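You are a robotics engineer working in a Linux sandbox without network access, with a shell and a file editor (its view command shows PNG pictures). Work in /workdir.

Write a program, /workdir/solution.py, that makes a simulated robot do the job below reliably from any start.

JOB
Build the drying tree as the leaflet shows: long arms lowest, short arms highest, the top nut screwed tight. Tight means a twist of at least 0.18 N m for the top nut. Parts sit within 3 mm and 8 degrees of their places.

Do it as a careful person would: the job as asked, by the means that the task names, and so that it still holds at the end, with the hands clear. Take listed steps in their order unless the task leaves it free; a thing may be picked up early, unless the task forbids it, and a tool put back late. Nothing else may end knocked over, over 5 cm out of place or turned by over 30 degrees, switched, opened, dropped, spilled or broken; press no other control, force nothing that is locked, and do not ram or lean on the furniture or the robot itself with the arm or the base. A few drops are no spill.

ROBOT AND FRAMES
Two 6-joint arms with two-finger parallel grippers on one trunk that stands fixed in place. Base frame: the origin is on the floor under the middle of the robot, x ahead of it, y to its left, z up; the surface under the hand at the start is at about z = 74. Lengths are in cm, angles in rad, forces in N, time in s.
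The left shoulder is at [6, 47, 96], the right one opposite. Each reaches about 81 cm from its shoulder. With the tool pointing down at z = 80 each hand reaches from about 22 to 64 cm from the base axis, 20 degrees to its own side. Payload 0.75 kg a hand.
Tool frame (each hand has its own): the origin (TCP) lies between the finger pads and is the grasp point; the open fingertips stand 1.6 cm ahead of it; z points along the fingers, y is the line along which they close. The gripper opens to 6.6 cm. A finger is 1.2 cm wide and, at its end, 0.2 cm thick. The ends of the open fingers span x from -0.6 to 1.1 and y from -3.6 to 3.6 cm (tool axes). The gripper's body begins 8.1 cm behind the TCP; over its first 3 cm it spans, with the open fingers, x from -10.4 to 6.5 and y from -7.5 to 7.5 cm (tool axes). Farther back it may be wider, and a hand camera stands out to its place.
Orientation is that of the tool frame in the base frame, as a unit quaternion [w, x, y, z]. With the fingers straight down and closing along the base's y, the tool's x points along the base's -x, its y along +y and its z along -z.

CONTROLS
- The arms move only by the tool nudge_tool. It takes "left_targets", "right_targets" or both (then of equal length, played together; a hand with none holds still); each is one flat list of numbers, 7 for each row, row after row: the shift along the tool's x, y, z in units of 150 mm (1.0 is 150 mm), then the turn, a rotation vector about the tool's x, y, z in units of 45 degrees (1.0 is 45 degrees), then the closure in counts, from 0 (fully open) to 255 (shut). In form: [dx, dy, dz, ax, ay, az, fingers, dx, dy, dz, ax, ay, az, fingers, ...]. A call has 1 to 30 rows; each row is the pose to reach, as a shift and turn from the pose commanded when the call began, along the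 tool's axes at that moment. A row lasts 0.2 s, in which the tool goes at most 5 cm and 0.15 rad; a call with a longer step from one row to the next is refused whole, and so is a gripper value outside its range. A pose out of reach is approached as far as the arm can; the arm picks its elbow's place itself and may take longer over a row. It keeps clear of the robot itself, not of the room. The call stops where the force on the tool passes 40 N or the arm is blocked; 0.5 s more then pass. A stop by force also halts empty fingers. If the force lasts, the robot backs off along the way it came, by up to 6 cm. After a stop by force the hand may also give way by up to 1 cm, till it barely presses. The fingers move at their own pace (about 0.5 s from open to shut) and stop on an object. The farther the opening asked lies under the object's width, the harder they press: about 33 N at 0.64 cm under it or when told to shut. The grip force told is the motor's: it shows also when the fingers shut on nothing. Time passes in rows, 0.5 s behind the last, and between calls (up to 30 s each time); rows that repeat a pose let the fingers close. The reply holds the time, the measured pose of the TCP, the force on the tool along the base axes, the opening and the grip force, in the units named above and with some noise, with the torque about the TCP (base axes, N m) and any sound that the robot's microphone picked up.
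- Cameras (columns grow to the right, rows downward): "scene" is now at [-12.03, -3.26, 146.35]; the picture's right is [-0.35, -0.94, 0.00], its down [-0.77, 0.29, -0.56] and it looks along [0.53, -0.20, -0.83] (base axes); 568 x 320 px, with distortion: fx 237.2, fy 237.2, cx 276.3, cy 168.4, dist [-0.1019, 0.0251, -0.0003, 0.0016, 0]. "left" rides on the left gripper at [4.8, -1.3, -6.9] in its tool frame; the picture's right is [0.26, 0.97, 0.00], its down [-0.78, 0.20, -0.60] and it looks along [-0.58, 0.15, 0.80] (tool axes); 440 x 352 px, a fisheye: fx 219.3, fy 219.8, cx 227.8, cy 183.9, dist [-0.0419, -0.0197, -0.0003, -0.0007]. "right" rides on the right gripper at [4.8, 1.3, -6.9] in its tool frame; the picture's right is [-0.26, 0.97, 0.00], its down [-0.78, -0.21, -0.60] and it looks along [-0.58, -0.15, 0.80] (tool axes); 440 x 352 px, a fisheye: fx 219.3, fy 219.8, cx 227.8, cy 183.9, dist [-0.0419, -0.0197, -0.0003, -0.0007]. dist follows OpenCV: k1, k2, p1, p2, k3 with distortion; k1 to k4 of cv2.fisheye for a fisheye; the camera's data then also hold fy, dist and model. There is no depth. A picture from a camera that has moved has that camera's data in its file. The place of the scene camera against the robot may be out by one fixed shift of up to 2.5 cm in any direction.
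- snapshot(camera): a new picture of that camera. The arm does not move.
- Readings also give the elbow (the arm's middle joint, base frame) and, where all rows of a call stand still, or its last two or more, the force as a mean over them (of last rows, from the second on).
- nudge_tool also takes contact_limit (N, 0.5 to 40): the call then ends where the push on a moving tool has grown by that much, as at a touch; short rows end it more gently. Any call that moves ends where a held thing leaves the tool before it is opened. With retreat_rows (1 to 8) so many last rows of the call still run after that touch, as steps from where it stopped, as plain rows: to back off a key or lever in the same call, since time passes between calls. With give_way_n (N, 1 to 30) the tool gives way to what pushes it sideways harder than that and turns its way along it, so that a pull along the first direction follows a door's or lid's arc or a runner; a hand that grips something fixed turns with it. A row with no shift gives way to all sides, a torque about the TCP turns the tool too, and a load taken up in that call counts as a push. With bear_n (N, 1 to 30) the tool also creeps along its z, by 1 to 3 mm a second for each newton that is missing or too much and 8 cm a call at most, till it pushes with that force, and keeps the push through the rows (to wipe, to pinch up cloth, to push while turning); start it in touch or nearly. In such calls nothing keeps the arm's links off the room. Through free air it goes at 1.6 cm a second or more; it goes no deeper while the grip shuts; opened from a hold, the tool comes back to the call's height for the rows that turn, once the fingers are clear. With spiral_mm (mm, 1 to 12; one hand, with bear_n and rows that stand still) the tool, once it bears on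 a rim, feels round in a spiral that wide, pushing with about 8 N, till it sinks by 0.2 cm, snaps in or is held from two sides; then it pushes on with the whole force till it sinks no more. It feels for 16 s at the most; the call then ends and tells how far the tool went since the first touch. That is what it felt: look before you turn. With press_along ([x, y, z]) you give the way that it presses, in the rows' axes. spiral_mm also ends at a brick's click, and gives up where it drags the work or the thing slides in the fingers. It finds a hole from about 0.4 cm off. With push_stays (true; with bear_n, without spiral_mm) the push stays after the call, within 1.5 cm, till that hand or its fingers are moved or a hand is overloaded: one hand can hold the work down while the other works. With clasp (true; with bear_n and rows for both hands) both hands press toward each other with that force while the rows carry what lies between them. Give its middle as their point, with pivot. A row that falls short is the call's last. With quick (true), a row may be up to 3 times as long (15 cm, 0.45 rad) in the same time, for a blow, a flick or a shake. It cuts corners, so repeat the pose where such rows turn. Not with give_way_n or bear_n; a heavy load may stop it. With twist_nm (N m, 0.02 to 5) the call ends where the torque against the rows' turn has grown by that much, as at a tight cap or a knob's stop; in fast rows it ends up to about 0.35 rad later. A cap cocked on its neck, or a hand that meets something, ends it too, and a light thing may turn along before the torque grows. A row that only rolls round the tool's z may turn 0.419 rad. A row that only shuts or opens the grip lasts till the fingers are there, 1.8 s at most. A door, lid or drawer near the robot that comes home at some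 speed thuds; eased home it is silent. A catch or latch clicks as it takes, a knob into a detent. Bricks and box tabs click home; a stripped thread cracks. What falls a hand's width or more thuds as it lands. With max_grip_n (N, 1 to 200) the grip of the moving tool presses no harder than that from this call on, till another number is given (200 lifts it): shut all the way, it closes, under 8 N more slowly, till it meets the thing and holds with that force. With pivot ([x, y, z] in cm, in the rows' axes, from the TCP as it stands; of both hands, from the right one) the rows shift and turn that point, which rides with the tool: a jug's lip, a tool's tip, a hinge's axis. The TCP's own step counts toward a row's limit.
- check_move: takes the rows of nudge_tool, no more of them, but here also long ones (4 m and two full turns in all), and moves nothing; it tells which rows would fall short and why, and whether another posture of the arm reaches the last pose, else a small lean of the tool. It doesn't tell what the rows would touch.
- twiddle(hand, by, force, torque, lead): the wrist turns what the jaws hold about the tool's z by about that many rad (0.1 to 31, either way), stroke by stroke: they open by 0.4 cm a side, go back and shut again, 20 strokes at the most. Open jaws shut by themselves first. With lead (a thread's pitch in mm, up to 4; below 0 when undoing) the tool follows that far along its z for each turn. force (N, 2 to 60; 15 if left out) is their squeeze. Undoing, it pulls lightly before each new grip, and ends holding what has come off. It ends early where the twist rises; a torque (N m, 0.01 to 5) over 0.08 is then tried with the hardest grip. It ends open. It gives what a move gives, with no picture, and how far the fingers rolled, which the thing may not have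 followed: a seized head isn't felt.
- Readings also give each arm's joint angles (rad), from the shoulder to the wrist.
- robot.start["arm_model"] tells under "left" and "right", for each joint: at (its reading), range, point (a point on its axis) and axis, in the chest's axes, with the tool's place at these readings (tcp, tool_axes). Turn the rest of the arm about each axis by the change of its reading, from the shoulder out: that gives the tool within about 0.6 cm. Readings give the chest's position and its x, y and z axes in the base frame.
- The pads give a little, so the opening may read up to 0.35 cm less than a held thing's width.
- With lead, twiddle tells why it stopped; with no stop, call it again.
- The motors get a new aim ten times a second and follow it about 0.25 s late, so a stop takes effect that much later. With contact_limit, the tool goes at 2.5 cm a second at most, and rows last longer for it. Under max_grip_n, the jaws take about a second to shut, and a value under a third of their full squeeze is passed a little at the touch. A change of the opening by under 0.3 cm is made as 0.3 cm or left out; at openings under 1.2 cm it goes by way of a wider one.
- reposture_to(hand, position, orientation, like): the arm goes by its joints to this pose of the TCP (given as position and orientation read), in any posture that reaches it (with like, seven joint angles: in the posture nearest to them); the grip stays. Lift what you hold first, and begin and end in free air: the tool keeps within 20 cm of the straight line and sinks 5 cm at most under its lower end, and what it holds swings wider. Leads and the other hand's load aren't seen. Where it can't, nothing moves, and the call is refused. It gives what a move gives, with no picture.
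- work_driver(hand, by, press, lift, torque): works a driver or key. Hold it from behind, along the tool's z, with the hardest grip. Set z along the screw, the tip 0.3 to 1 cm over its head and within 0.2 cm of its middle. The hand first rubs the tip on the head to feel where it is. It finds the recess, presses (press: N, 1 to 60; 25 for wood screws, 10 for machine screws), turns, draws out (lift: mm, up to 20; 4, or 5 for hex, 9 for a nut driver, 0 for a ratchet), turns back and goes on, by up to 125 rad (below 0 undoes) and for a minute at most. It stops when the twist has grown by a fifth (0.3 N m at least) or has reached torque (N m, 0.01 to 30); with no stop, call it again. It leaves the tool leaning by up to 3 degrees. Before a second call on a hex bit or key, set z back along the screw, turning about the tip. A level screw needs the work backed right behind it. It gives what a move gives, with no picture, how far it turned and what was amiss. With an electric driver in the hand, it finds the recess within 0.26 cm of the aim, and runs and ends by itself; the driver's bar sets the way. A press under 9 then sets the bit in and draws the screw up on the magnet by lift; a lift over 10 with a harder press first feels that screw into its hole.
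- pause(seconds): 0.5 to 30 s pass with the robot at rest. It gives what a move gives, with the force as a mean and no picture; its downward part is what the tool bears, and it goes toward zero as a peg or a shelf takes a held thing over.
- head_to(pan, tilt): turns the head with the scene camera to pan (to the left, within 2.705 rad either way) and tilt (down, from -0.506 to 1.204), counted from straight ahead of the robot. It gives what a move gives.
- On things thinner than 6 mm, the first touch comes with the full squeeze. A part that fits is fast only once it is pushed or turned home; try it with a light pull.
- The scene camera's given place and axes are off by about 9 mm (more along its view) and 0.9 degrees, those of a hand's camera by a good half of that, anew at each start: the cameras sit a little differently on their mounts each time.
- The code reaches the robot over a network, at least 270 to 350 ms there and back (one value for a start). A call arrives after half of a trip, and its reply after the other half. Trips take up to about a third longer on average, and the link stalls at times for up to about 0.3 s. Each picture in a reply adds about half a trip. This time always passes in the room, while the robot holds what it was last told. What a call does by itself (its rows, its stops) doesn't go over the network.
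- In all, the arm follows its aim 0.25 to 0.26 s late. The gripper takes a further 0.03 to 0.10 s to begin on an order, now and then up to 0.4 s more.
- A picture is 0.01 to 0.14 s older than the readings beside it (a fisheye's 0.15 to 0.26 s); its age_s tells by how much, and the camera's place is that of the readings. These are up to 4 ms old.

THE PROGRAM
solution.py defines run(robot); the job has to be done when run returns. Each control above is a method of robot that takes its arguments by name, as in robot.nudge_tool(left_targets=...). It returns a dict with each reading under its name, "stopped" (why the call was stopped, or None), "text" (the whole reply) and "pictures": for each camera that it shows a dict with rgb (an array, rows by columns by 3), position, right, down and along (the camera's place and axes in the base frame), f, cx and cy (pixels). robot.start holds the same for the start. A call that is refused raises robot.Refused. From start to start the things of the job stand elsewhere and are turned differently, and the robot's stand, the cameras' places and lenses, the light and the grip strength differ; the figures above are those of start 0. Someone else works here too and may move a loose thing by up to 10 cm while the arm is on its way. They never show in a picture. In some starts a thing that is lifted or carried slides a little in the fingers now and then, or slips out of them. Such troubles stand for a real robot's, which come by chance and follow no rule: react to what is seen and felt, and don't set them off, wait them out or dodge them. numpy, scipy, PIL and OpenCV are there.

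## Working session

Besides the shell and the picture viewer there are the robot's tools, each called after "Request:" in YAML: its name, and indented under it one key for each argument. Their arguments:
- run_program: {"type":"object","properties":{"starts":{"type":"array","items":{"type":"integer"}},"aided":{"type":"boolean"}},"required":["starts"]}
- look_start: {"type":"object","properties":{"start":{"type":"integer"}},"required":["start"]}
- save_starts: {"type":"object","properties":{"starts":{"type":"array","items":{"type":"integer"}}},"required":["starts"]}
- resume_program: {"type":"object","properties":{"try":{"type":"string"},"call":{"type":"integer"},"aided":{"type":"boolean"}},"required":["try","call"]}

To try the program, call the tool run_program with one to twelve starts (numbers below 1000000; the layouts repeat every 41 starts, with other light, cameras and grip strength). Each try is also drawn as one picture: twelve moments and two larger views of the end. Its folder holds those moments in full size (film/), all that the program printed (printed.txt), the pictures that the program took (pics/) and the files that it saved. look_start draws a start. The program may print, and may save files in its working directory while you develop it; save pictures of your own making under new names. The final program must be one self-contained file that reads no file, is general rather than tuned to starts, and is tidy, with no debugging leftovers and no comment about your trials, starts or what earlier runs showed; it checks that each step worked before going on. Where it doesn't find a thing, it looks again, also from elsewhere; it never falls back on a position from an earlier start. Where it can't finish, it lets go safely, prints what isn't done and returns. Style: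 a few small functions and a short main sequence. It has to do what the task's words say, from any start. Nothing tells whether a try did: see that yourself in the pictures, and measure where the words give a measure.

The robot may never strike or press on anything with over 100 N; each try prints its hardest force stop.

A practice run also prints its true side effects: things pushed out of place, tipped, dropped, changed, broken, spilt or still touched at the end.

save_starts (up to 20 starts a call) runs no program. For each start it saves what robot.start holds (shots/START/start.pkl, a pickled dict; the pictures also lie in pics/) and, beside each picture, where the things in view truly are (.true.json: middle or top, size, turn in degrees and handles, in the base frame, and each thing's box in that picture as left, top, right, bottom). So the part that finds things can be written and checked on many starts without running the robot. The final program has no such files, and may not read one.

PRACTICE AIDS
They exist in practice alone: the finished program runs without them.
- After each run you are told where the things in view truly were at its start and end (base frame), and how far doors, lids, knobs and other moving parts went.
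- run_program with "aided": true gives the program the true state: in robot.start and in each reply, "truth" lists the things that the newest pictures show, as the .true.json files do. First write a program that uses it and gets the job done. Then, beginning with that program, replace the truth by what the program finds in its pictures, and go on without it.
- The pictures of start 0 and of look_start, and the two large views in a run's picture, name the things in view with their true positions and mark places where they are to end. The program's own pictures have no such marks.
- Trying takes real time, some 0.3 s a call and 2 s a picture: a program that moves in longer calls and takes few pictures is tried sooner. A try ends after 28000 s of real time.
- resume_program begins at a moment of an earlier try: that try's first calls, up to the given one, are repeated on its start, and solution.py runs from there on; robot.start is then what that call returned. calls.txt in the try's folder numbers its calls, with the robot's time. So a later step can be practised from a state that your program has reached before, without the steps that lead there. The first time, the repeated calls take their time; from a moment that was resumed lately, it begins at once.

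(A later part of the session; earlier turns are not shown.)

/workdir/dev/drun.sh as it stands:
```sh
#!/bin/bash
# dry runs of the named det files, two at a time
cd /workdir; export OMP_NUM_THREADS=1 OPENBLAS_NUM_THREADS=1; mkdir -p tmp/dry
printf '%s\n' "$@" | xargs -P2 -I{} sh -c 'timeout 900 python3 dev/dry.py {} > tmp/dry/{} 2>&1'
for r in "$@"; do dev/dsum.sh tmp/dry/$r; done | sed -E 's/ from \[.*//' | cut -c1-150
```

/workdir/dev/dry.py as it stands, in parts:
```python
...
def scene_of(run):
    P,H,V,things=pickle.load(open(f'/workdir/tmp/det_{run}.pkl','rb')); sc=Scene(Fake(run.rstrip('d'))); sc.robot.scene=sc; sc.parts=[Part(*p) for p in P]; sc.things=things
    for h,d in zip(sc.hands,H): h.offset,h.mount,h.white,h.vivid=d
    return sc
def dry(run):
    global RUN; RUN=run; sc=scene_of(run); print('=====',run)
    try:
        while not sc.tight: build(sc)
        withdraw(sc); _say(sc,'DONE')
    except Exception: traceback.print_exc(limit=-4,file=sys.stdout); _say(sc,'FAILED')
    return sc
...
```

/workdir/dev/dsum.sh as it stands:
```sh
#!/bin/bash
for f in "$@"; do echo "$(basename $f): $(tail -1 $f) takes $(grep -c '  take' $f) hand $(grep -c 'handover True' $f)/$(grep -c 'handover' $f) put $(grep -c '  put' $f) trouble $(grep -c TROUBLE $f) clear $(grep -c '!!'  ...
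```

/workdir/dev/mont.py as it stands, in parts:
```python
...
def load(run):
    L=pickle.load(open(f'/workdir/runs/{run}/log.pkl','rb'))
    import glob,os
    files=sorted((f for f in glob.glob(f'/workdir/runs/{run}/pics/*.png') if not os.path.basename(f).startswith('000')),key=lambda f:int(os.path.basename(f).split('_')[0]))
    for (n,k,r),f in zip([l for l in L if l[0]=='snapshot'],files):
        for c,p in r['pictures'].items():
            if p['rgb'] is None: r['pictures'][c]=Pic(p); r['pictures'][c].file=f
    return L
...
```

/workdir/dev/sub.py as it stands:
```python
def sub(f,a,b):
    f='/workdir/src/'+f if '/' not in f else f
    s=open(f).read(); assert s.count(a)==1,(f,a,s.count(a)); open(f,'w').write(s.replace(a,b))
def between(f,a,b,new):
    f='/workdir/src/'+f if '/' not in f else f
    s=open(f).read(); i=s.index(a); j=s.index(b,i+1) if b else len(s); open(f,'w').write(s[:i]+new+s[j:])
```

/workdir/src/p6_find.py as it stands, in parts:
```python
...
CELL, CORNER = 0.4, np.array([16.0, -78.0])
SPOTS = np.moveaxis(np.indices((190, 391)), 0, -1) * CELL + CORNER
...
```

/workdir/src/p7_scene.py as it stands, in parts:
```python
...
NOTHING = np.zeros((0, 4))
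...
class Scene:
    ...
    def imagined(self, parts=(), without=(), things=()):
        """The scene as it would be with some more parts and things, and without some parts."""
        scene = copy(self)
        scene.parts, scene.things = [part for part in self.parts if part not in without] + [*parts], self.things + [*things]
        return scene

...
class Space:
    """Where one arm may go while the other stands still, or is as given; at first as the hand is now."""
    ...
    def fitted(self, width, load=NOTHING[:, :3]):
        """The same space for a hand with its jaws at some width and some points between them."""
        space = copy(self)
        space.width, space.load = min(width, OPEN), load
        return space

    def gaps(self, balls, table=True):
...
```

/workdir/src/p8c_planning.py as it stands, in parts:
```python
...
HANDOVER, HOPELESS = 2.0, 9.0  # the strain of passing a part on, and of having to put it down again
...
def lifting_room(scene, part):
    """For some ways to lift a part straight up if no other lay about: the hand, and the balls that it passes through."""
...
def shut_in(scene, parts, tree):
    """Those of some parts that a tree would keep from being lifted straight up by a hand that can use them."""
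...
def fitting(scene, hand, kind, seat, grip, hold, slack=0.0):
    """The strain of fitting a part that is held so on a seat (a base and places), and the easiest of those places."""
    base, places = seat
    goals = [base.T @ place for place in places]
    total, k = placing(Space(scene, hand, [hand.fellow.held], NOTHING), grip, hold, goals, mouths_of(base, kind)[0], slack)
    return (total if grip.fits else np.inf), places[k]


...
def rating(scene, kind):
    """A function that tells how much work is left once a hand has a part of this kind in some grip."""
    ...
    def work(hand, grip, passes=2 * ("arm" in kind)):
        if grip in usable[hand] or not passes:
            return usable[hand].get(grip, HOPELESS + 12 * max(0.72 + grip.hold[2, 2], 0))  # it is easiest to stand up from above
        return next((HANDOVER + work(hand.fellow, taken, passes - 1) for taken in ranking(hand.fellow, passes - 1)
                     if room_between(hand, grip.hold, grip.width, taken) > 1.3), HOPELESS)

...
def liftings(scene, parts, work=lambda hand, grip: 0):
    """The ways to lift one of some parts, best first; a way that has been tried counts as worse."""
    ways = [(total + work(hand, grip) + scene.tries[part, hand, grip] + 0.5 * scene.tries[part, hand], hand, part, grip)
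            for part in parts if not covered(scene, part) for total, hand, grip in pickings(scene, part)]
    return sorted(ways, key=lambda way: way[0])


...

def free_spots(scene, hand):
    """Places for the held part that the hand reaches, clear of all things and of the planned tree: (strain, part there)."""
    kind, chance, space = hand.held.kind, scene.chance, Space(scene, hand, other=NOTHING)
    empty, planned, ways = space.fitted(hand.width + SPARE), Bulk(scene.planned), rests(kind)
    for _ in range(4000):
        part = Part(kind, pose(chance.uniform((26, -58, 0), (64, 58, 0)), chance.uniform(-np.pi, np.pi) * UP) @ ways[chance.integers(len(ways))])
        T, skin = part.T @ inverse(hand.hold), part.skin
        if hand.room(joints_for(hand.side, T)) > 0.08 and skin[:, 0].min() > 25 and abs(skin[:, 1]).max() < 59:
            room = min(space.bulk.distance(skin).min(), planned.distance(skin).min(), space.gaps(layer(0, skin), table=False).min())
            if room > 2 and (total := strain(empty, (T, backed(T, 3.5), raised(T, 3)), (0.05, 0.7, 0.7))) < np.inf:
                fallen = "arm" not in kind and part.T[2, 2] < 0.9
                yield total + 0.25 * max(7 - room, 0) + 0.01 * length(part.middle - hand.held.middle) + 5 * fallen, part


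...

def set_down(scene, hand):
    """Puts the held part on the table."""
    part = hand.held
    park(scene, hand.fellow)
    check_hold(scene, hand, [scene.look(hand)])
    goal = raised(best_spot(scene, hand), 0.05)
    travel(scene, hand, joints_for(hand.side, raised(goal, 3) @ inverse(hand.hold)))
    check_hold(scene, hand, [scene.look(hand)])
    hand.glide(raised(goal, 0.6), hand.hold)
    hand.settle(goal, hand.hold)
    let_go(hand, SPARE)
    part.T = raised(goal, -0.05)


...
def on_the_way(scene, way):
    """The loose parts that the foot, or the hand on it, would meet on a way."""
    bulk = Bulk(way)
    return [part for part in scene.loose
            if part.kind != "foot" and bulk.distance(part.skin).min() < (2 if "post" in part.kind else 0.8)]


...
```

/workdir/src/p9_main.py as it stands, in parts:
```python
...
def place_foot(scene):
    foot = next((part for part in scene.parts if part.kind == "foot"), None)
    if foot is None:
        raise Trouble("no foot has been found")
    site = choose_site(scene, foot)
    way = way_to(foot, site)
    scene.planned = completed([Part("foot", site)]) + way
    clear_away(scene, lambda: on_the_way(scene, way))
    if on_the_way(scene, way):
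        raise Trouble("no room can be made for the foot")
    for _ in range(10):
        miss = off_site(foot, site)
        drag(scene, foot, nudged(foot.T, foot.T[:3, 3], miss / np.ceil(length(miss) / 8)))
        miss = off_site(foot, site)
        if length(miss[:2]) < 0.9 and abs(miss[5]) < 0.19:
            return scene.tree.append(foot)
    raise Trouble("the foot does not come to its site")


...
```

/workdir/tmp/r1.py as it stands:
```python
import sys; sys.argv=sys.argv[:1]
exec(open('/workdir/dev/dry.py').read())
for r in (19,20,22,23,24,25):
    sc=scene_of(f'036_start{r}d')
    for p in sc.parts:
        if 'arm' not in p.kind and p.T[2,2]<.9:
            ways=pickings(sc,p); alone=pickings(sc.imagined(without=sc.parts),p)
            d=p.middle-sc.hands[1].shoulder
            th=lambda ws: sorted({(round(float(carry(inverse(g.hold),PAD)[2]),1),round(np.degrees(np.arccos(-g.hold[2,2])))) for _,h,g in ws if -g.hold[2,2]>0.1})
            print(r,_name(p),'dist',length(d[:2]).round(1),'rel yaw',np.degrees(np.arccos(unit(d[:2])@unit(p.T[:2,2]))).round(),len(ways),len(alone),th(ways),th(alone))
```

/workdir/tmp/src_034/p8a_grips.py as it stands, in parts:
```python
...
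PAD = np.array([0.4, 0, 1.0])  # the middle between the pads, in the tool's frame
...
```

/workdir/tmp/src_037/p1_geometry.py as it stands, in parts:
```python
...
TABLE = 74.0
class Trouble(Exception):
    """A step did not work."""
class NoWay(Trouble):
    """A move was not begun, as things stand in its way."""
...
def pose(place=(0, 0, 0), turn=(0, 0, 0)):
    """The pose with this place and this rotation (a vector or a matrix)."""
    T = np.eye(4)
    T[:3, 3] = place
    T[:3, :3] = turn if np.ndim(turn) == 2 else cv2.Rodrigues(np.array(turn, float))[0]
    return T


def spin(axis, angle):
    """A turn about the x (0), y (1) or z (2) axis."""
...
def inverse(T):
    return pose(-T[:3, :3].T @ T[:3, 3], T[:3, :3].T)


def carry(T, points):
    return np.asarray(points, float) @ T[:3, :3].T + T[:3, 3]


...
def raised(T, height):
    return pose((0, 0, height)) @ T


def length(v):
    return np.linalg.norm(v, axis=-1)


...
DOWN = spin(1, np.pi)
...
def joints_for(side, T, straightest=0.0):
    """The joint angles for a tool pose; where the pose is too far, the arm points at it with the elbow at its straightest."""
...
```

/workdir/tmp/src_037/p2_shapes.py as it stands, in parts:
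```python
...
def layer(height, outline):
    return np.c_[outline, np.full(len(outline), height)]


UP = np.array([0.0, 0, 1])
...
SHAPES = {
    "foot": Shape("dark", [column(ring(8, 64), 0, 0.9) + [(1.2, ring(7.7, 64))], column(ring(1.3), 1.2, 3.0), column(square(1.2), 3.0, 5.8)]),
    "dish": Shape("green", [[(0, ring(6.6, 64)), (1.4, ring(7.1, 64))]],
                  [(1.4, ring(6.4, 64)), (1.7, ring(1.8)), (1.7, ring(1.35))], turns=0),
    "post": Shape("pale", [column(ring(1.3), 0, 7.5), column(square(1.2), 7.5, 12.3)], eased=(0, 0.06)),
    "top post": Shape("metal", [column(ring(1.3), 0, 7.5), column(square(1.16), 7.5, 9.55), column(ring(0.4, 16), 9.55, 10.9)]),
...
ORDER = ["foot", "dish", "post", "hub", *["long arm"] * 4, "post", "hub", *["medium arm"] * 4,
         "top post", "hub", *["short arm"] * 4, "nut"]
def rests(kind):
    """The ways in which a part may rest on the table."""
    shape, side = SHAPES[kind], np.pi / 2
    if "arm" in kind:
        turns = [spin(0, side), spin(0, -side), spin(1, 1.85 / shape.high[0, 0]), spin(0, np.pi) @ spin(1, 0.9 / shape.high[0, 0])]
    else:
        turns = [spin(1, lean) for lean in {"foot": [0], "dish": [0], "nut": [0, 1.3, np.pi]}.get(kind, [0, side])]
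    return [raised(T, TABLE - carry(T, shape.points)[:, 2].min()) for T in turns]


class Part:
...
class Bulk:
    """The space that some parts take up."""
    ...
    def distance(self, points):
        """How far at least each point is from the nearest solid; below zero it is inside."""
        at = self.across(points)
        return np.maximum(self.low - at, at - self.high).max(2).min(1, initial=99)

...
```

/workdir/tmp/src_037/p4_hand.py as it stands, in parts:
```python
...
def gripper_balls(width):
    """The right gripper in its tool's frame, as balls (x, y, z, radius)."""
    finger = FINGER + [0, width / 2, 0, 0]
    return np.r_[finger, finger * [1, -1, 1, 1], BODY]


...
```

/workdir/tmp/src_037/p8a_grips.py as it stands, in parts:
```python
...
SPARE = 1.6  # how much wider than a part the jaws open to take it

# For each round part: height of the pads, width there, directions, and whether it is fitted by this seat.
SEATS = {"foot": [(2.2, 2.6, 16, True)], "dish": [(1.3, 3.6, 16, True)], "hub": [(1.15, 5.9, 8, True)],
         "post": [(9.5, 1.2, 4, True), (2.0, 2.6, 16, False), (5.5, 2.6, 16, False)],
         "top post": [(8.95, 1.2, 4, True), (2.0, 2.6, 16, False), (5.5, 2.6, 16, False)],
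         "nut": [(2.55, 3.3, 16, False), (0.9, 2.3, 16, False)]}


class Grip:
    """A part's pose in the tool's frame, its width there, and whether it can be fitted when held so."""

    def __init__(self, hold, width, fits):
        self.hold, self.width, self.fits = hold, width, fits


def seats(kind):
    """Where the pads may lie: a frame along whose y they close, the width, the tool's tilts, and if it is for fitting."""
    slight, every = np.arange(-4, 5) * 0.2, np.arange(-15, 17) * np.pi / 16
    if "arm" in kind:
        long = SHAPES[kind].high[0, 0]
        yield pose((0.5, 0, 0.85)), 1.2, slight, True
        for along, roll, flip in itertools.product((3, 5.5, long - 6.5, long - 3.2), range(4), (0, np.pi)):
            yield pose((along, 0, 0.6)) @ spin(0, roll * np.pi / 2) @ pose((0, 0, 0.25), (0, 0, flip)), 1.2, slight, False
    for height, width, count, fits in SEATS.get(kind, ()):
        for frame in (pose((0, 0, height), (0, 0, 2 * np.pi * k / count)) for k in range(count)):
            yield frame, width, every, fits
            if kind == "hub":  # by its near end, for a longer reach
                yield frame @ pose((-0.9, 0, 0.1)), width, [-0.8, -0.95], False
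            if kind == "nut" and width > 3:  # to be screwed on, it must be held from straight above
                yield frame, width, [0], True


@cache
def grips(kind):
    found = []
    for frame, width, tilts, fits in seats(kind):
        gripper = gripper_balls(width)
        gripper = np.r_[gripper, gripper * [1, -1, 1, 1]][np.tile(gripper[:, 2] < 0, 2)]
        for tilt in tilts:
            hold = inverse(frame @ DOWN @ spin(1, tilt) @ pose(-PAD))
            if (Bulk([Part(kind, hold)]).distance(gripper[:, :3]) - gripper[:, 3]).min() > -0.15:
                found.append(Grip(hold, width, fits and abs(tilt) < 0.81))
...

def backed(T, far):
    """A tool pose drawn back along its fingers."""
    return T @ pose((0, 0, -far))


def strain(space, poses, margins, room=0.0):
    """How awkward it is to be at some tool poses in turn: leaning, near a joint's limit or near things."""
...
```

```bash
cd /workdir && cat > tmp/e.py <<'E'
exec(open('/workdir/dev/sub.py').read())
between('p8a_grips.py','# For each round part: height','def backed(','''# For each round part: height of the pads, width there, directions, and whether it is fitted by this seat.
SEATS = {"foot": [(2.2, 2.6, 16, True)], "dish": [(1.3, 3.6, 16, True)], "hub": [(1.15, 5.9, 8, True)],
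         "post": [(9.5, 1.2, 4, True), (2.0, 2.6, 24, False), (6.0, 2.6, 24, False)],
         "top post": [(8.95, 1.2, 4, True), (2.0, 2.6, 24, False), (6.0, 2.6, 24, False)],
         "nut": [(2.55, 3.3, 16, False), (0.9, 2.3, 16, False)]}


class Grip:
    """A part's pose in the tool's frame, its width there, and whether it can be fitted, or stood upright, when held so."""

    def __init__(self, hold, width, fits):
        balls = gripper_balls(width + SPARE)
        self.hold, self.width, self.fits = hold, width, fits
        self.stands = (carry(inverse(hold), balls[:, :3])[:, 2] - balls[:, 3]).min() > 0.1


def seats(kind):
    """Where the pads may lie: a frame along whose y they close, the width, the tool's tilts, and if it is for fitting."""
    slight, every = np.arange(-4, 5) * 0.2, np.arange(-15, 17) * np.pi / 16
    if "arm" in kind:
        long = SHAPES[kind].high[0, 0]
        yield pose((0.5, 0, 0.85)), 1.2, slight, True
        for along, roll, flip in itertools.product((3, 5.5, long - 6.5, long - 3.2), range(4), (0, np.pi)):
            yield pose((along, 0, 0.6)) @ spin(0, roll * np.pi / 2) @ pose((0, 0, 0.25), (0, 0, flip)), 1.2, slight, False
    for height, width, count, fits in SEATS.get(kind, ()):
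        for frame in (pose((0, 0, height), (0, 0, 2 * np.pi * k / count)) for k in range(count)):
            for tilt in every:  # a post's body is taken with the very tips, which keeps them off the table
                yield frame @ pose((0.3 * np.sign(tilt) * ("post" in kind and not fits), 0, 0)), width, [tilt], fits
            if kind == "hub":  # by its near end, for a longer reach
                yield frame @ pose((-0.9, 0, 0.1)), width, [-0.8, -0.95], False
            if kind == "nut" and width > 3:  # to be screwed on, it must be held from straight above
                yield frame, width, [0], True


@cache
def grips(kind):
    found = []
    for frame, width, tilts, fits in seats(kind):
        gripper = gripper_balls(width)
        gripper = np.r_[gripper, gripper * [1, -1, 1, 1]][np.tile(gripper[:, 2] < 0, 2)]
        for tilt in tilts:
            hold = inverse(frame @ DOWN @ spin(1, tilt) @ pose(-PAD))
            if (Bulk([Part(kind, hold)]).distance(gripper[:, :3]) - gripper[:, 3]).min() > -0.15:
                found.append(Grip(hold, width, fits and abs(tilt) < 0.81))
    return found


''')
sub('p8c_planning.py','''            return usable[hand].get(grip, HOPELESS + 12 * max(0.72 + grip.hold[2, 2], 0))  # it is easiest to stand up from above
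''','''            leaning = max(0.72 + grip.hold[2, 2], 0) if grip.stands else 0.8  # it is easiest to stand up from above
            return usable[hand].get(grip, HOPELESS + 8 * leaning)
''')
sub('p2_shapes.py','"nut": [0, 1.3, np.pi]}','"nut": [0, 1.3, side, np.pi]}')
between('p8c_planning.py','def free_spots(','def set_down(','''def free_spots(scene, hand, margin):
    """Places for the held part that the hand reaches, clear of all things and of the planned tree: (strain, part there)."""
    kind, chance, space = hand.held.kind, scene.chance, Space(scene, hand, other=NOTHING)
    empty, planned, ways = space.fitted(hand.width + SPARE), Bulk(scene.planned), rests(kind)
    for _ in range(8000):
        yaw, roll = chance.uniform(-np.pi, np.pi, 2) * [1, "arm" not in kind]
        part = Part(kind, pose(chance.uniform((26, -58, 0), (64, 58, 0)), yaw * UP) @ ways[chance.integers(len(ways))] @ spin(2, roll))
        T, skin = part.T @ inverse(hand.hold), part.skin
        if T[2, 2] < 0 and hand.room(joints_for(hand.side, T)) > 0.08 and skin[:, 0].min() > 25 and abs(skin[:, 1]).max() < 59:
            room = min(space.bulk.distance(skin).min(), planned.distance(skin).min(), space.gaps(layer(0, skin), table=False).min())
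            if room > margin and (total := strain(empty, (T, backed(T, 3.5), raised(T, 3)), (0.05, 0.7, 0.7))) < np.inf:
                fallen = "arm" not in kind and part.T[2, 2] < 0.9
                yield total + 0.25 * max(7 - room, 0) + 0.01 * length(part.middle - hand.held.middle) + 5 * fallen, part


def hindrance(scene, part):
    """How much a part would be in the way of lifting the loose ones; one that it shuts in altogether counts as 1."""
    bulk, near = Bulk([part]), [other for other in scene.loose if other.kind != "foot" and length(other.middle - part.middle) < 28]
    return sum(np.mean([(bulk.distance(room[:, :3]) - room[:, 3]).min() < 1.1 for _, room in other.rooms]) ** 2
               for other in near if lifting_room(scene, other))


def best_spot(scene, hand):
    """Where the held part is out of the way and easy to fetch when its turn comes, or else easy for the other hand to move on."""
    kind, work = hand.held.kind, rating(scene, hand.held.kind)
    stage = scene.planned[:len(ORDER) - 1 - ORDER[::-1].index(kind)]
    now, then = scene.imagined(without=[hand.held]), scene.imagined(stage[len(scene.tree):], [hand.held])

    def fetching(part):
        later = not shut_in(then, [part], stage)
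        return 5 * (not later) + min([way[0] for way in liftings(then if later else now, [part], work)], default=20)

    for margin in (2, 0.7):
        if spots := sorted(itertools.islice(free_spots(scene, hand, margin), 200), key=lambda spot: spot[0]):
            across = sorted(spots, key=lambda spot: spot[0] + 0.2 * length(spot[1].middle - hand.fellow.shoulder))
            spots = sorted(spots[:60], key=lambda spot: spot[0] + 4 * hindrance(scene, spot[1]))
            outside = itertools.islice((spot for spot in spots if not shut_in(then, [spot[1]], stage)), 10)
            return min([*outside, *across[:8]], key=lambda spot: spot[0] + 4 * hindrance(scene, spot[1]) + fetching(spot[1]))[1].T
    raise NoWay(f"there is no room to put the {kind} down")


''')
sub('p9_main.py','''    if on_the_way(scene, way):
        raise Trouble("no room can be made for the foot")
''','')
E
python3 tmp/e.py && time python3 tmp/r1.py | cut -c1-200
```

```text
19 nut@56,-42,76(up -1.0) dist 50.3 rel yaw 91.0 58 196 [] []
19 post@44,-51,75(up 0.0) dist 37.8 rel yaw 171.0 17 66 [(2.0, 68), (2.0, 79), (6.0, 56), (6.0, 79)] [(2.0, 45), (2.0, 68), (2.0, 79), (6.0, 34), (6.0, 45), (6.0, 56), (6.0, 79)]
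19 post@64,-32,75(up 0.0) dist 59.9 rel yaw 84.0 0 0 [] []
20 nut@68,-15,76(up -1.0) dist 69.6 rel yaw 48.0 6 7 [] []
20 post@49,-36,75(up 0.0) dist 44.2 rel yaw 179.0 9 57 [(2.0, 79)] [(2.0, 45), (2.0, 56), (2.0, 68), (2.0, 79), (6.0, 45), (6.0, 56), (6.0, 68), (6.0, 79), (9.5, 79)]
20 post@45,-25,75(up -0.0) dist 44.2 rel yaw 147.0 18 77 [(2.0, 79)] [(2.0, 45), (2.0, 56), (2.0, 68), (2.0, 79), (6.0, 34), (6.0, 45), (6.0, 56), (6.0, 68), (6.0, 79)]
22 hub@45,-29,77(up -0.0) dist 43.5 rel yaw 3.0 2 6 [(1.2, 56), (1.3, 54)] [(1.1, 68), (1.1, 79), (1.2, 56), (1.3, 54)]
22 nut@67,-41,75(up 0.2) dist 60.8 rel yaw 171.0 11 14 [(2.5, 34), (2.5, 45), (2.5, 56), (2.5, 68), (2.6, 56)] [(2.5, 23), (2.5, 34), (2.5, 45), (2.5, 56), (2.5, 68), (2.6, 56)]
22 post@55,-9,75(up -0.0) dist 62.5 rel yaw 142.0 16 31 [(6.0, 34), (6.0, 45), (6.0, 56), (6.0, 68), (6.0, 79)] [(2.0, 45), (2.0, 56), (2.0, 68), (6.0, 34), (6.0, 45), (6.0, 56), (6.0, 68), (6.0, 79)]
22 post@52,-2,75(up -0.0) dist 64.6 rel yaw 9.0 18 25 [(6.0, 79)] [(6.0, 79)]
23 nut@67,-35,76(up -1.0) dist 62.6 rel yaw 26.0 27 39 [] []
23 post@76,-41,75(up 0.0) dist 70.4 rel yaw 19.0 0 0 [] []
23 post@56,-33,75(up -0.0) dist 52.0 rel yaw 170.0 36 38 [(2.0, 45), (2.0, 56), (2.0, 68), (2.0, 79), (6.0, 45), (6.0, 56), (6.0, 68), (6.0, 79)] [(2.0, 45), (2.0, 56), (2.0, 68), (2.0, 79), (6.0, 34)
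24 post@55,-10,76(up 0.0) dist 61.3 rel yaw 79.0 25 32 [(2.0, 56), (2.0, 68), (2.0, 79), (6.0, 68), (6.0, 79)] [(2.0, 56), (2.0, 68), (2.0, 79), (6.0, 68), (6.0, 79), (9.5, 45)]
24 post@75,-20,75(up 0.0) dist 74.1 rel yaw 40.0 0 0 [] []
25 nut@57,-56,76(up 0.2) dist 52.2 rel yaw 96.0 43 43 [(2.5, 23), (2.5, 34), (2.5, 45), (2.5, 56), (2.5, 68), (2.5, 79), (2.6, 56), (2.6, 79)] [(2.5, 23), (2.5, 34), (2.5, 45), (2.5, 56), (2.5, 68), (
25 post@64,-12,75(up 0.0) dist 67.8 rel yaw 0.0 4 18 [] []
25 post@55,-33,75(up 0.0) dist 50.5 rel yaw 166.0 2 47 [(2.0, 68)] [(2.0, 45), (2.0, 56), (2.0, 68), (2.0, 79), (6.0, 45), (6.0, 56), (6.0, 68), (6.0, 79), (9.5, 79)]
real	0m4.918s
user	0m5.039s
sys	0m0.058s
```

```bash
cd /workdir && cat > tmp/r2.py <<'E'
import sys; sys.argv=sys.argv[:1]
exec(open('/workdir/dev/dry.py').read())
def topview(sc,name='/workdir/tmp/a.png',S=3):
    im=np.full((*SPOTS.shape[:2],3),235,np.uint8)
    for top,d in sc.things: im[d==0]=(120,120,200) if top>TABLE+5 else (150,150,150)
    im=cv2.resize(im,None,fx=S,fy=S,interpolation=0)
    for p in sc.parts:
        for x,y,z in carry(p.T,p.shape.points): cv2.circle(im,(int((y-CORNER[1])/CELL*S),int((x-CORNER[0])/CELL*S)),0,{'green':(0,140,0),'wood':(30,110,180)}.get(p.shape.colour,(0,0,0)),-1)
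    return im[::-1,::-1]
if __name__=='__main__':
  cv2.imwrite('/workdir/tmp/a.png',np.vstack([np.hstack([topview(scene_of(f'036_start{r}d'),S=2) for r in rr]) for rr in ((19,20),(22,23),(24,25))]))
E
python3 tmp/r2.py
```

```text
(no output)
```

View /workdir/tmp/a.png

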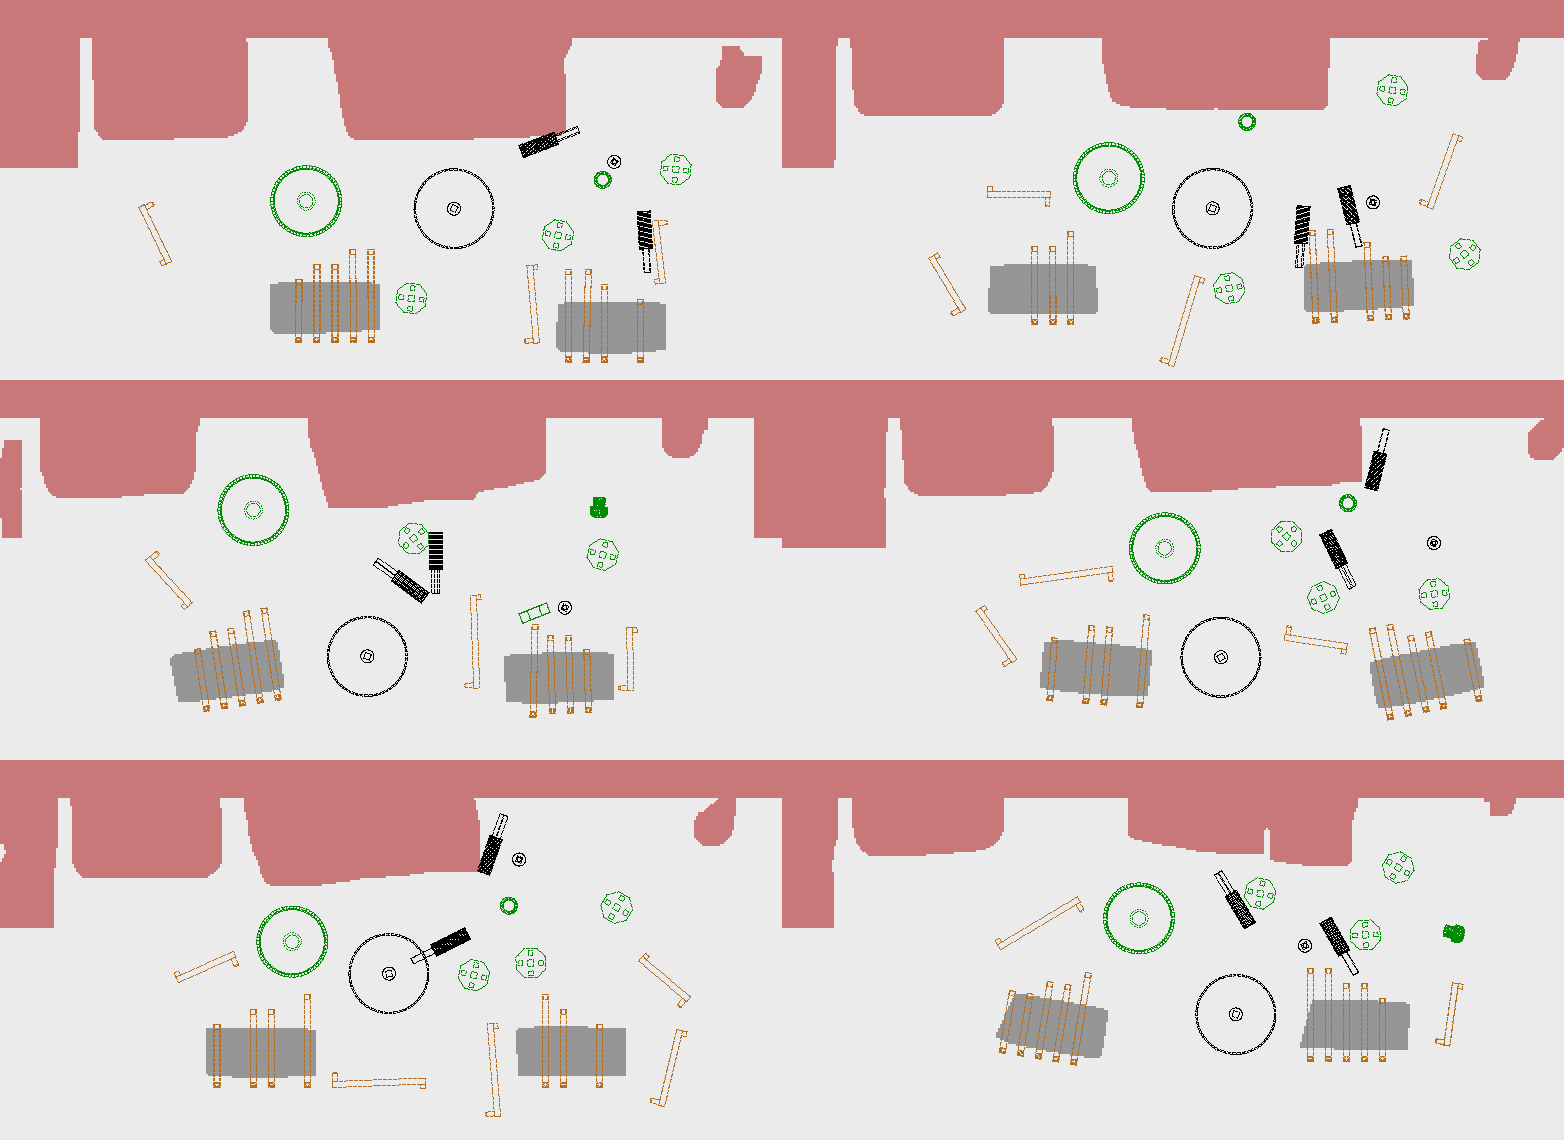

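```bash
cd /workdir && cat > tmp/r3.py <<'E'
import sys; sys.argv=sys.argv[:1]
exec(open('/workdir/dev/dry.py').read())
for r,at in ((19,(64,-32)),(23,(76,-41)),(24,(75,-20))):
    f=f'/workdir/tmp/det_036_start{r}'; P0=pickle.load(open(f+'.pkl','rb'))[0]; D=pickle.load(open(f+'d.pkl','rb'))
    k=min((i for i,p in enumerate(D[0]) if p[0]=='post'),key=lambda i:length(D[0][i][1][:2,3]-at))
    D[0][k]=min((p for p in P0 if p[0]=='post'),key=lambda p:length(p[1][:2,3]-at)); pickle.dump(D,open(f+'d.pkl','wb'))
E
python3 tmp/r3.py; time dev/drun.sh 036_start{22,20,23,25}d
```

```text
Still running in the background as job /tmp/bash_jobs.1000/dca7842cfaec (pid 6197).
```

```bash
cd /workdir && for r in 22 20 23 25; do echo "== $r"; grep -E "(post|nut|hub)@|TROUBLE|FAILED|DONE" tmp/dry/036_start${r}d | cut -c1-130 | uniq -f1 | head -n 36; done
```

```text
== 22
[32|68s|11c]   take nut@67,-41,75(up 0.2) right tilt 21 w3.3 - at [0.  0.  2.6]
[56|112s|18c]   put nut@40,-9,76(up 0.3)
[96|228s|23c]   take post@55,-9,75(up -0.0) right tilt 45 w2.6 - at [-0.3 -0.2  6. ]
[121|277s|40c]   put post@61,-29,80
[121|277s|41c]   take post@61,-29,80 right tilt 11 w1.2 fit at [-0.   0.   9.5]
[158|375s|43c]   take hub@57,-42,75 right tilt 11 w5.9 fit at [0.  0.  1.2]
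[353|831s|55c]   take nut@40,-9,76(up 0.3) left tilt 24 w3.3 - at [0.  0.  2.6]
[382|885s|61c]   put nut@52,20,76(up 0.3)
[385|896s|61c]   take post@52,-2,75(up -0.0) right tilt 13 w2.6 - at [-0.2  0.2  2. ]
[410|945s|70c]   put post@57,-31,75(up 0.0)
[410|945s|71c]   take post@57,-31,75(up 0.0) right tilt 45 w2.6 - at [-0.2  0.2  2. ]
[439|1001s|86c]   put post@60,-34,80
[439|1001s|87c]   take post@60,-34,80 right tilt 23 w1.2 fit at [-0.   0.   9.5]
[471|1080s|89c]   take hub@60,-4,75 right tilt 34 w5.9 fit at [-0.   0.   1.2]
[768|1743s|118c]   take top post@46,-35,79 right tilt 34 w1.2 fit at [0. 0. 9.]
[801|1821s|120c]   take hub@45,-29,77(up -0.0) right tilt 36 w5.9 - at [-0.6  0.6  1.3]
[827|1871s|126c]   put hub@49,-29,75
[827|1871s|127c]   take hub@49,-29,75 right tilt 34 w5.9 fit at [-0.   0.   1.2]
[1080|2462s|151c]   take nut@52,20,76(up 0.3) left tilt 30 w3.3 - at [-0.  -0.   2.6]
[1106|2516s|159c]   put nut@56,23,76
[1106|2516s|160c]   take nut@56,23,76 left tilt 0 w3.3 fit at [0.  0.  2.6]
[1288|2998s|164c] DONE
== 20
[1|4s|9c]   take hub@34,-11,75 right tilt 0 w5.9 fit at [0.  0.  1.2]
[24|46s|16c]   put hub@58,-26,75
[183|382s|31c]   take post@45,-25,75(up -0.0) right tilt 11 w2.6 - at [-0.3 -0.1  2. ]
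[208|428s|37c]   put post@61,-39,75(up 0.0)
[208|428s|38c]   take post@61,-39,75(up 0.0) right tilt 45 w2.6 - at [-0.3 -0.1  2. ]
[238|492s|53c]   put post@27,-58,80
[238|492s|54c]   take post@27,-58,80 right tilt 0 w1.2 fit at [0.  0.  9.5]
[270|566s|57c]   take hub@41,-58,75 right tilt 0 w5.9 fit at [0.  0.  1.2]
[539|1163s|78c]   take post@49,-36,75(up 0.0) right tilt 38 w2.6 - at [-0.3 -0.1  6. ]
[565|1212s|92c]   put post@39,-57,80
[565|1212s|94c]   take post@39,-57,80 right tilt 0 w1.2 fit at [0.  0.  9.5]
[598|1289s|96c]   take hub@58,-26,75 right tilt 0 w5.9 fit at [0.  0.  1.2]
[819|1793s|111c]   take top post@52,-40,79 right tilt 0 w1.2 fit at [0. 0. 9.]
[854|1875s|113c]   take hub@74,-44,75 right tilt 34 w5.9 fit at [0.  0.  1.2]
[891|1978s|115c]   take nut@68,-15,76(up -1.0) right tilt 34 w2.3 - at [-0.  -0.   0.9]
[921|2041s|126c]   put nut@56,-22,76(up -1.0)
[1105|2453s|143c]   take nut@56,-22,76(up -1.0) right tilt 0 w2.3 - at [0.  0.  0.9]
[1135|2513s|156c]   put nut@56,-23,76(up -1.0)
[1135|2513s|157c]   take nut@56,-23,76(up -1.0) right tilt 0 w2.3 - at [0.  0.  0.9]
[1159|2556s|169c]   put nut@55,-22,76(up -1.0)
[1159|2556s|170c]   take nut@55,-22,76(up -1.0) right tilt 0 w2.3 - at [0.  0.  0.9]
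[1181|2593s|182c]   put nut@55,-21,76(up -1.0)
[1181|2593s|183c]   take nut@55,-21,76(up -1.0) right tilt 0 w2.3 - at [0.  0.  0.9]
[1203|2629s|195c]   put nut@57,-23,76(up -1.0)
[1203|2629s|195c]   take nut@57,-23,76(up -1.0) right tilt 0 w2.3 - at [0.  0.  0.9]
[1225|2665s|207c]   put nut@56,-23,76(up -1.0)
[1225|2665s|207c] TROUBLE Trouble: the nut cannot be taken so that it can be fitted  <build add_part fetch>
[1225|2665s|207c]   take nut@56,-23,76(up -1.0) right tilt 0 w2.3 - at [0.  0.  0.9]
[1253|2722s|219c]   put nut@56,-23,76(up -1.0)
[1253|2722s|220c]   take nut@56,-23,76(up -1.0) right tilt 0 w2.3 - at [0.  0.  0.9]
[1275|2762s|231c]   put nut@55,-23,76(up -1.0)
[1275|2762s|232c]   take nut@55,-23,76(up -1.0) right tilt 0 w2.3 - at [0.  0.  0.9]
[1297|2799s|243c]   put nut@55,-22,76(up -1.0)
[1297|2799s|244c]   take nut@55,-22,76(up -1.0) right tilt 0 w2.3 - at [0.  0.  0.9]
[1325|2862s|256c]   put nut@56,-22,76(up -1.0)
[1325|2862s|257c]   take nut@56,-22,76(up -1.0) right tilt 0 w2.3 - at [0.  0.  0.9]
== 23
[71|171s|11c]   take post@66,-38,80 right tilt 22 w1.2 fit at [0.  0.  9.5]
[103|243s|14c]   take hub@49,-52,75 right tilt 0 w5.9 fit at [0.  0.  1.2]
[291|673s|25c]   take post@56,-33,75(up -0.0) right tilt 58 w2.6 - at [-0.2  0.2  6. ]
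[320|732s|42c]   put post@52,-57,80
[320|732s|43c]   take post@52,-57,80 right tilt 0 w1.2 fit at [0.  0.  9.5]
[353|811s|45c]   take hub@48,-30,75 right tilt 0 w5.9 fit at [0.  0.  1.2]
[594|1354s|67c]   take top post@59,-52,80 right tilt 0 w1.2 fit at [0. 0. 9.]
[626|1429s|69c]   take hub@61,-23,75 right tilt 11 w5.9 fit at [ 0.  -0.   1.2]
[873|2010s|93c]   take nut@67,-35,76(up -1.0) right tilt 23 w2.3 - at [0.  0.  0.9]
[902|2074s|106c]   put nut@61,-36,76(up -1.0)
[902|2074s|107c]   take nut@61,-36,76(up -1.0) right tilt 0 w2.3 - at [0.  0.  0.9]
[927|2123s|121c]   put nut@60,-36,76(up -1.0)
[927|2123s|122c]   take nut@60,-36,76(up -1.0) right tilt 0 w2.3 - at [0.  0.  0.9]
[952|2172s|137c]   put nut@60,-35,76(up -1.0)
[952|2172s|138c]   take nut@60,-35,76(up -1.0) right tilt 0 w2.3 - at [0.  0.  0.9]
[982|2241s|152c]   put nut@60,-34,76(up -1.0)
[982|2241s|153c]   take nut@60,-34,76(up -1.0) right tilt 0 w2.3 - at [0.  0.  0.9]
[1004|2279s|168c]   put nut@58,-36,76(up -1.0)
[1004|2279s|168c] TROUBLE Trouble: the nut cannot be taken so that it can be fitted  <build add_part fetch>
[1004|2279s|169c]   take nut@58,-36,76(up -1.0) right tilt 0 w2.3 - at [0.  0.  0.9]
[1032|2341s|183c]   put nut@58,-36,76(up -1.0)
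[1032|2341s|185c]   take nut@58,-36,76(up -1.0) right tilt 0 w2.3 - at [0.  0.  0.9]
[1057|2386s|200c]   put nut@57,-36,76(up -1.0)
[1057|2386s|201c]   take nut@57,-36,76(up -1.0) right tilt 0 w2.3 - at [0.  0.  0.9]
[1080|2431s|216c]   put nut@56,-36,76(up -1.0)
[1080|2431s|217c]   take nut@56,-36,76(up -1.0) right tilt 0 w2.3 - at [0.  0.  0.9]
[1105|2481s|231c]   put nut@56,-37,76(up -1.0)
[1105|2481s|232c]   take nut@56,-37,76(up -1.0) right tilt 0 w2.3 - at [0.  0.  0.9]
[1127|2518s|246c]   put nut@56,-35,76(up -1.0)
[1127|2518s|246c] TROUBLE Trouble: the nut cannot be taken so that it can be fitted  <build add_part fetch>
[1127|2518s|247c]   take nut@56,-35,76(up -1.0) right tilt 0 w2.3 - at [0.  0.  0.9]
[1149|2556s|261c]   put nut@56,-35,76(up -1.0)
[1149|2556s|262c]   take nut@56,-35,76(up -1.0) right tilt 0 w2.3 - at [0.  0.  0.9]
[1171|2592s|277c]   put nut@55,-36,76(up -1.0)
[1171|2592s|278c]   take nut@55,-36,76(up -1.0) right tilt 0 w2.3 - at [0.  0.  0.9]
[1193|2630s|293c]   put nut@54,-36,76(up -1.0)
== 25
[101|234s|13c]   take hub@57,-38,75 right tilt 0 w5.9 fit at [-0.   0.   1.2]
[125|278s|19c]   put hub@57,-45,75
[125|278s|20c]   take post@55,-33,75(up 0.0) right tilt 12 w2.6 - at [0.  0.  5.5]
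[154|339s|27c]   put post@53,-8,80
[154|339s|28c]   take post@53,-8,80 right tilt 11 w1.2 fit at [-0.   0.   9.5]
[187|420s|30c]   take hub@57,-45,75 right tilt 0 w5.9 fit at [-0.  -0.   1.2]
[372|843s|42c]   take top post@55,-26,79 right tilt 0 w1.2 fit at [0. 0. 9.]
[397|888s|54c]   put top post@56,-28,79
[397|888s|55c]   take top post@56,-28,79 right tilt 0 w1.2 fit at [0. 0. 9.]
[419|926s|67c]   put top post@57,-30,79
[419|926s|68c]   take top post@57,-30,79 right tilt 0 w1.2 fit at [-0.  0.  9.]
[446|980s|80c]   put top post@56,-30,79
[446|980s|81c]   take top post@56,-30,79 right tilt 0 w1.2 fit at [0. 0. 9.]
[468|1018s|93c]   put top post@58,-30,79
[468|1018s|94c]   take top post@58,-30,79 right tilt 0 w2.6 - at [0.  0.  5.5]
[494|1066s|107c]   put top post@58,-30,79
[494|1066s|107c] TROUBLE Trouble: the post cannot be taken so that it can be fitted  <build add_part fetch>
[494|1066s|108c]   take top post@58,-30,79 right tilt 0 w2.6 - at [0.  0.  5.5]
[523|1121s|119c]   put top post@57,-29,79
[523|1121s|120c]   take top post@57,-29,79 right tilt 0 w2.6 - at [0.  0.  5.5]
[553|1178s|133c]   put top post@58,-29,79
[553|1178s|134c]   take top post@58,-29,79 right tilt 0 w2.6 - at [ 0.  -0.   5.5]
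[583|1243s|146c]   put top post@59,-29,79
[583|1243s|147c]   take top post@59,-29,79 right tilt 0 w2.6 - at [0.  0.  5.5]
[612|1298s|158c]   put top post@60,-28,79
[612|1298s|159c]   take top post@60,-28,79 right tilt 0 w2.6 - at [-0.   0.   5.5]
[639|1350s|172c]   put top post@60,-28,79
[639|1350s|172c] TROUBLE Trouble: the post cannot be taken so that it can be fitted  <build add_part fetch>
[639|1350s|173c]   take top post@60,-28,79 right tilt 0 w2.6 - at [0.  0.  5.5]
[668|1408s|185c]   put top post@59,-28,79
[668|1408s|186c]   take top post@59,-28,79 right tilt 0 w2.6 - at [-0.   0.   5.5]
[695|1459s|197c]   put top post@59,-29,79
[695|1459s|198c]   take top post@59,-29,79 right tilt 0 w2.6 - at [-0.  -0.   5.5]
[723|1513s|210c]   put top post@59,-29,79
[723|1513s|211c]   take top post@59,-29,79 right tilt 0 w2.6 - at [ 0.  -0.   5.5]
[747|1550s|222c]   put top post@59,-29,79
```

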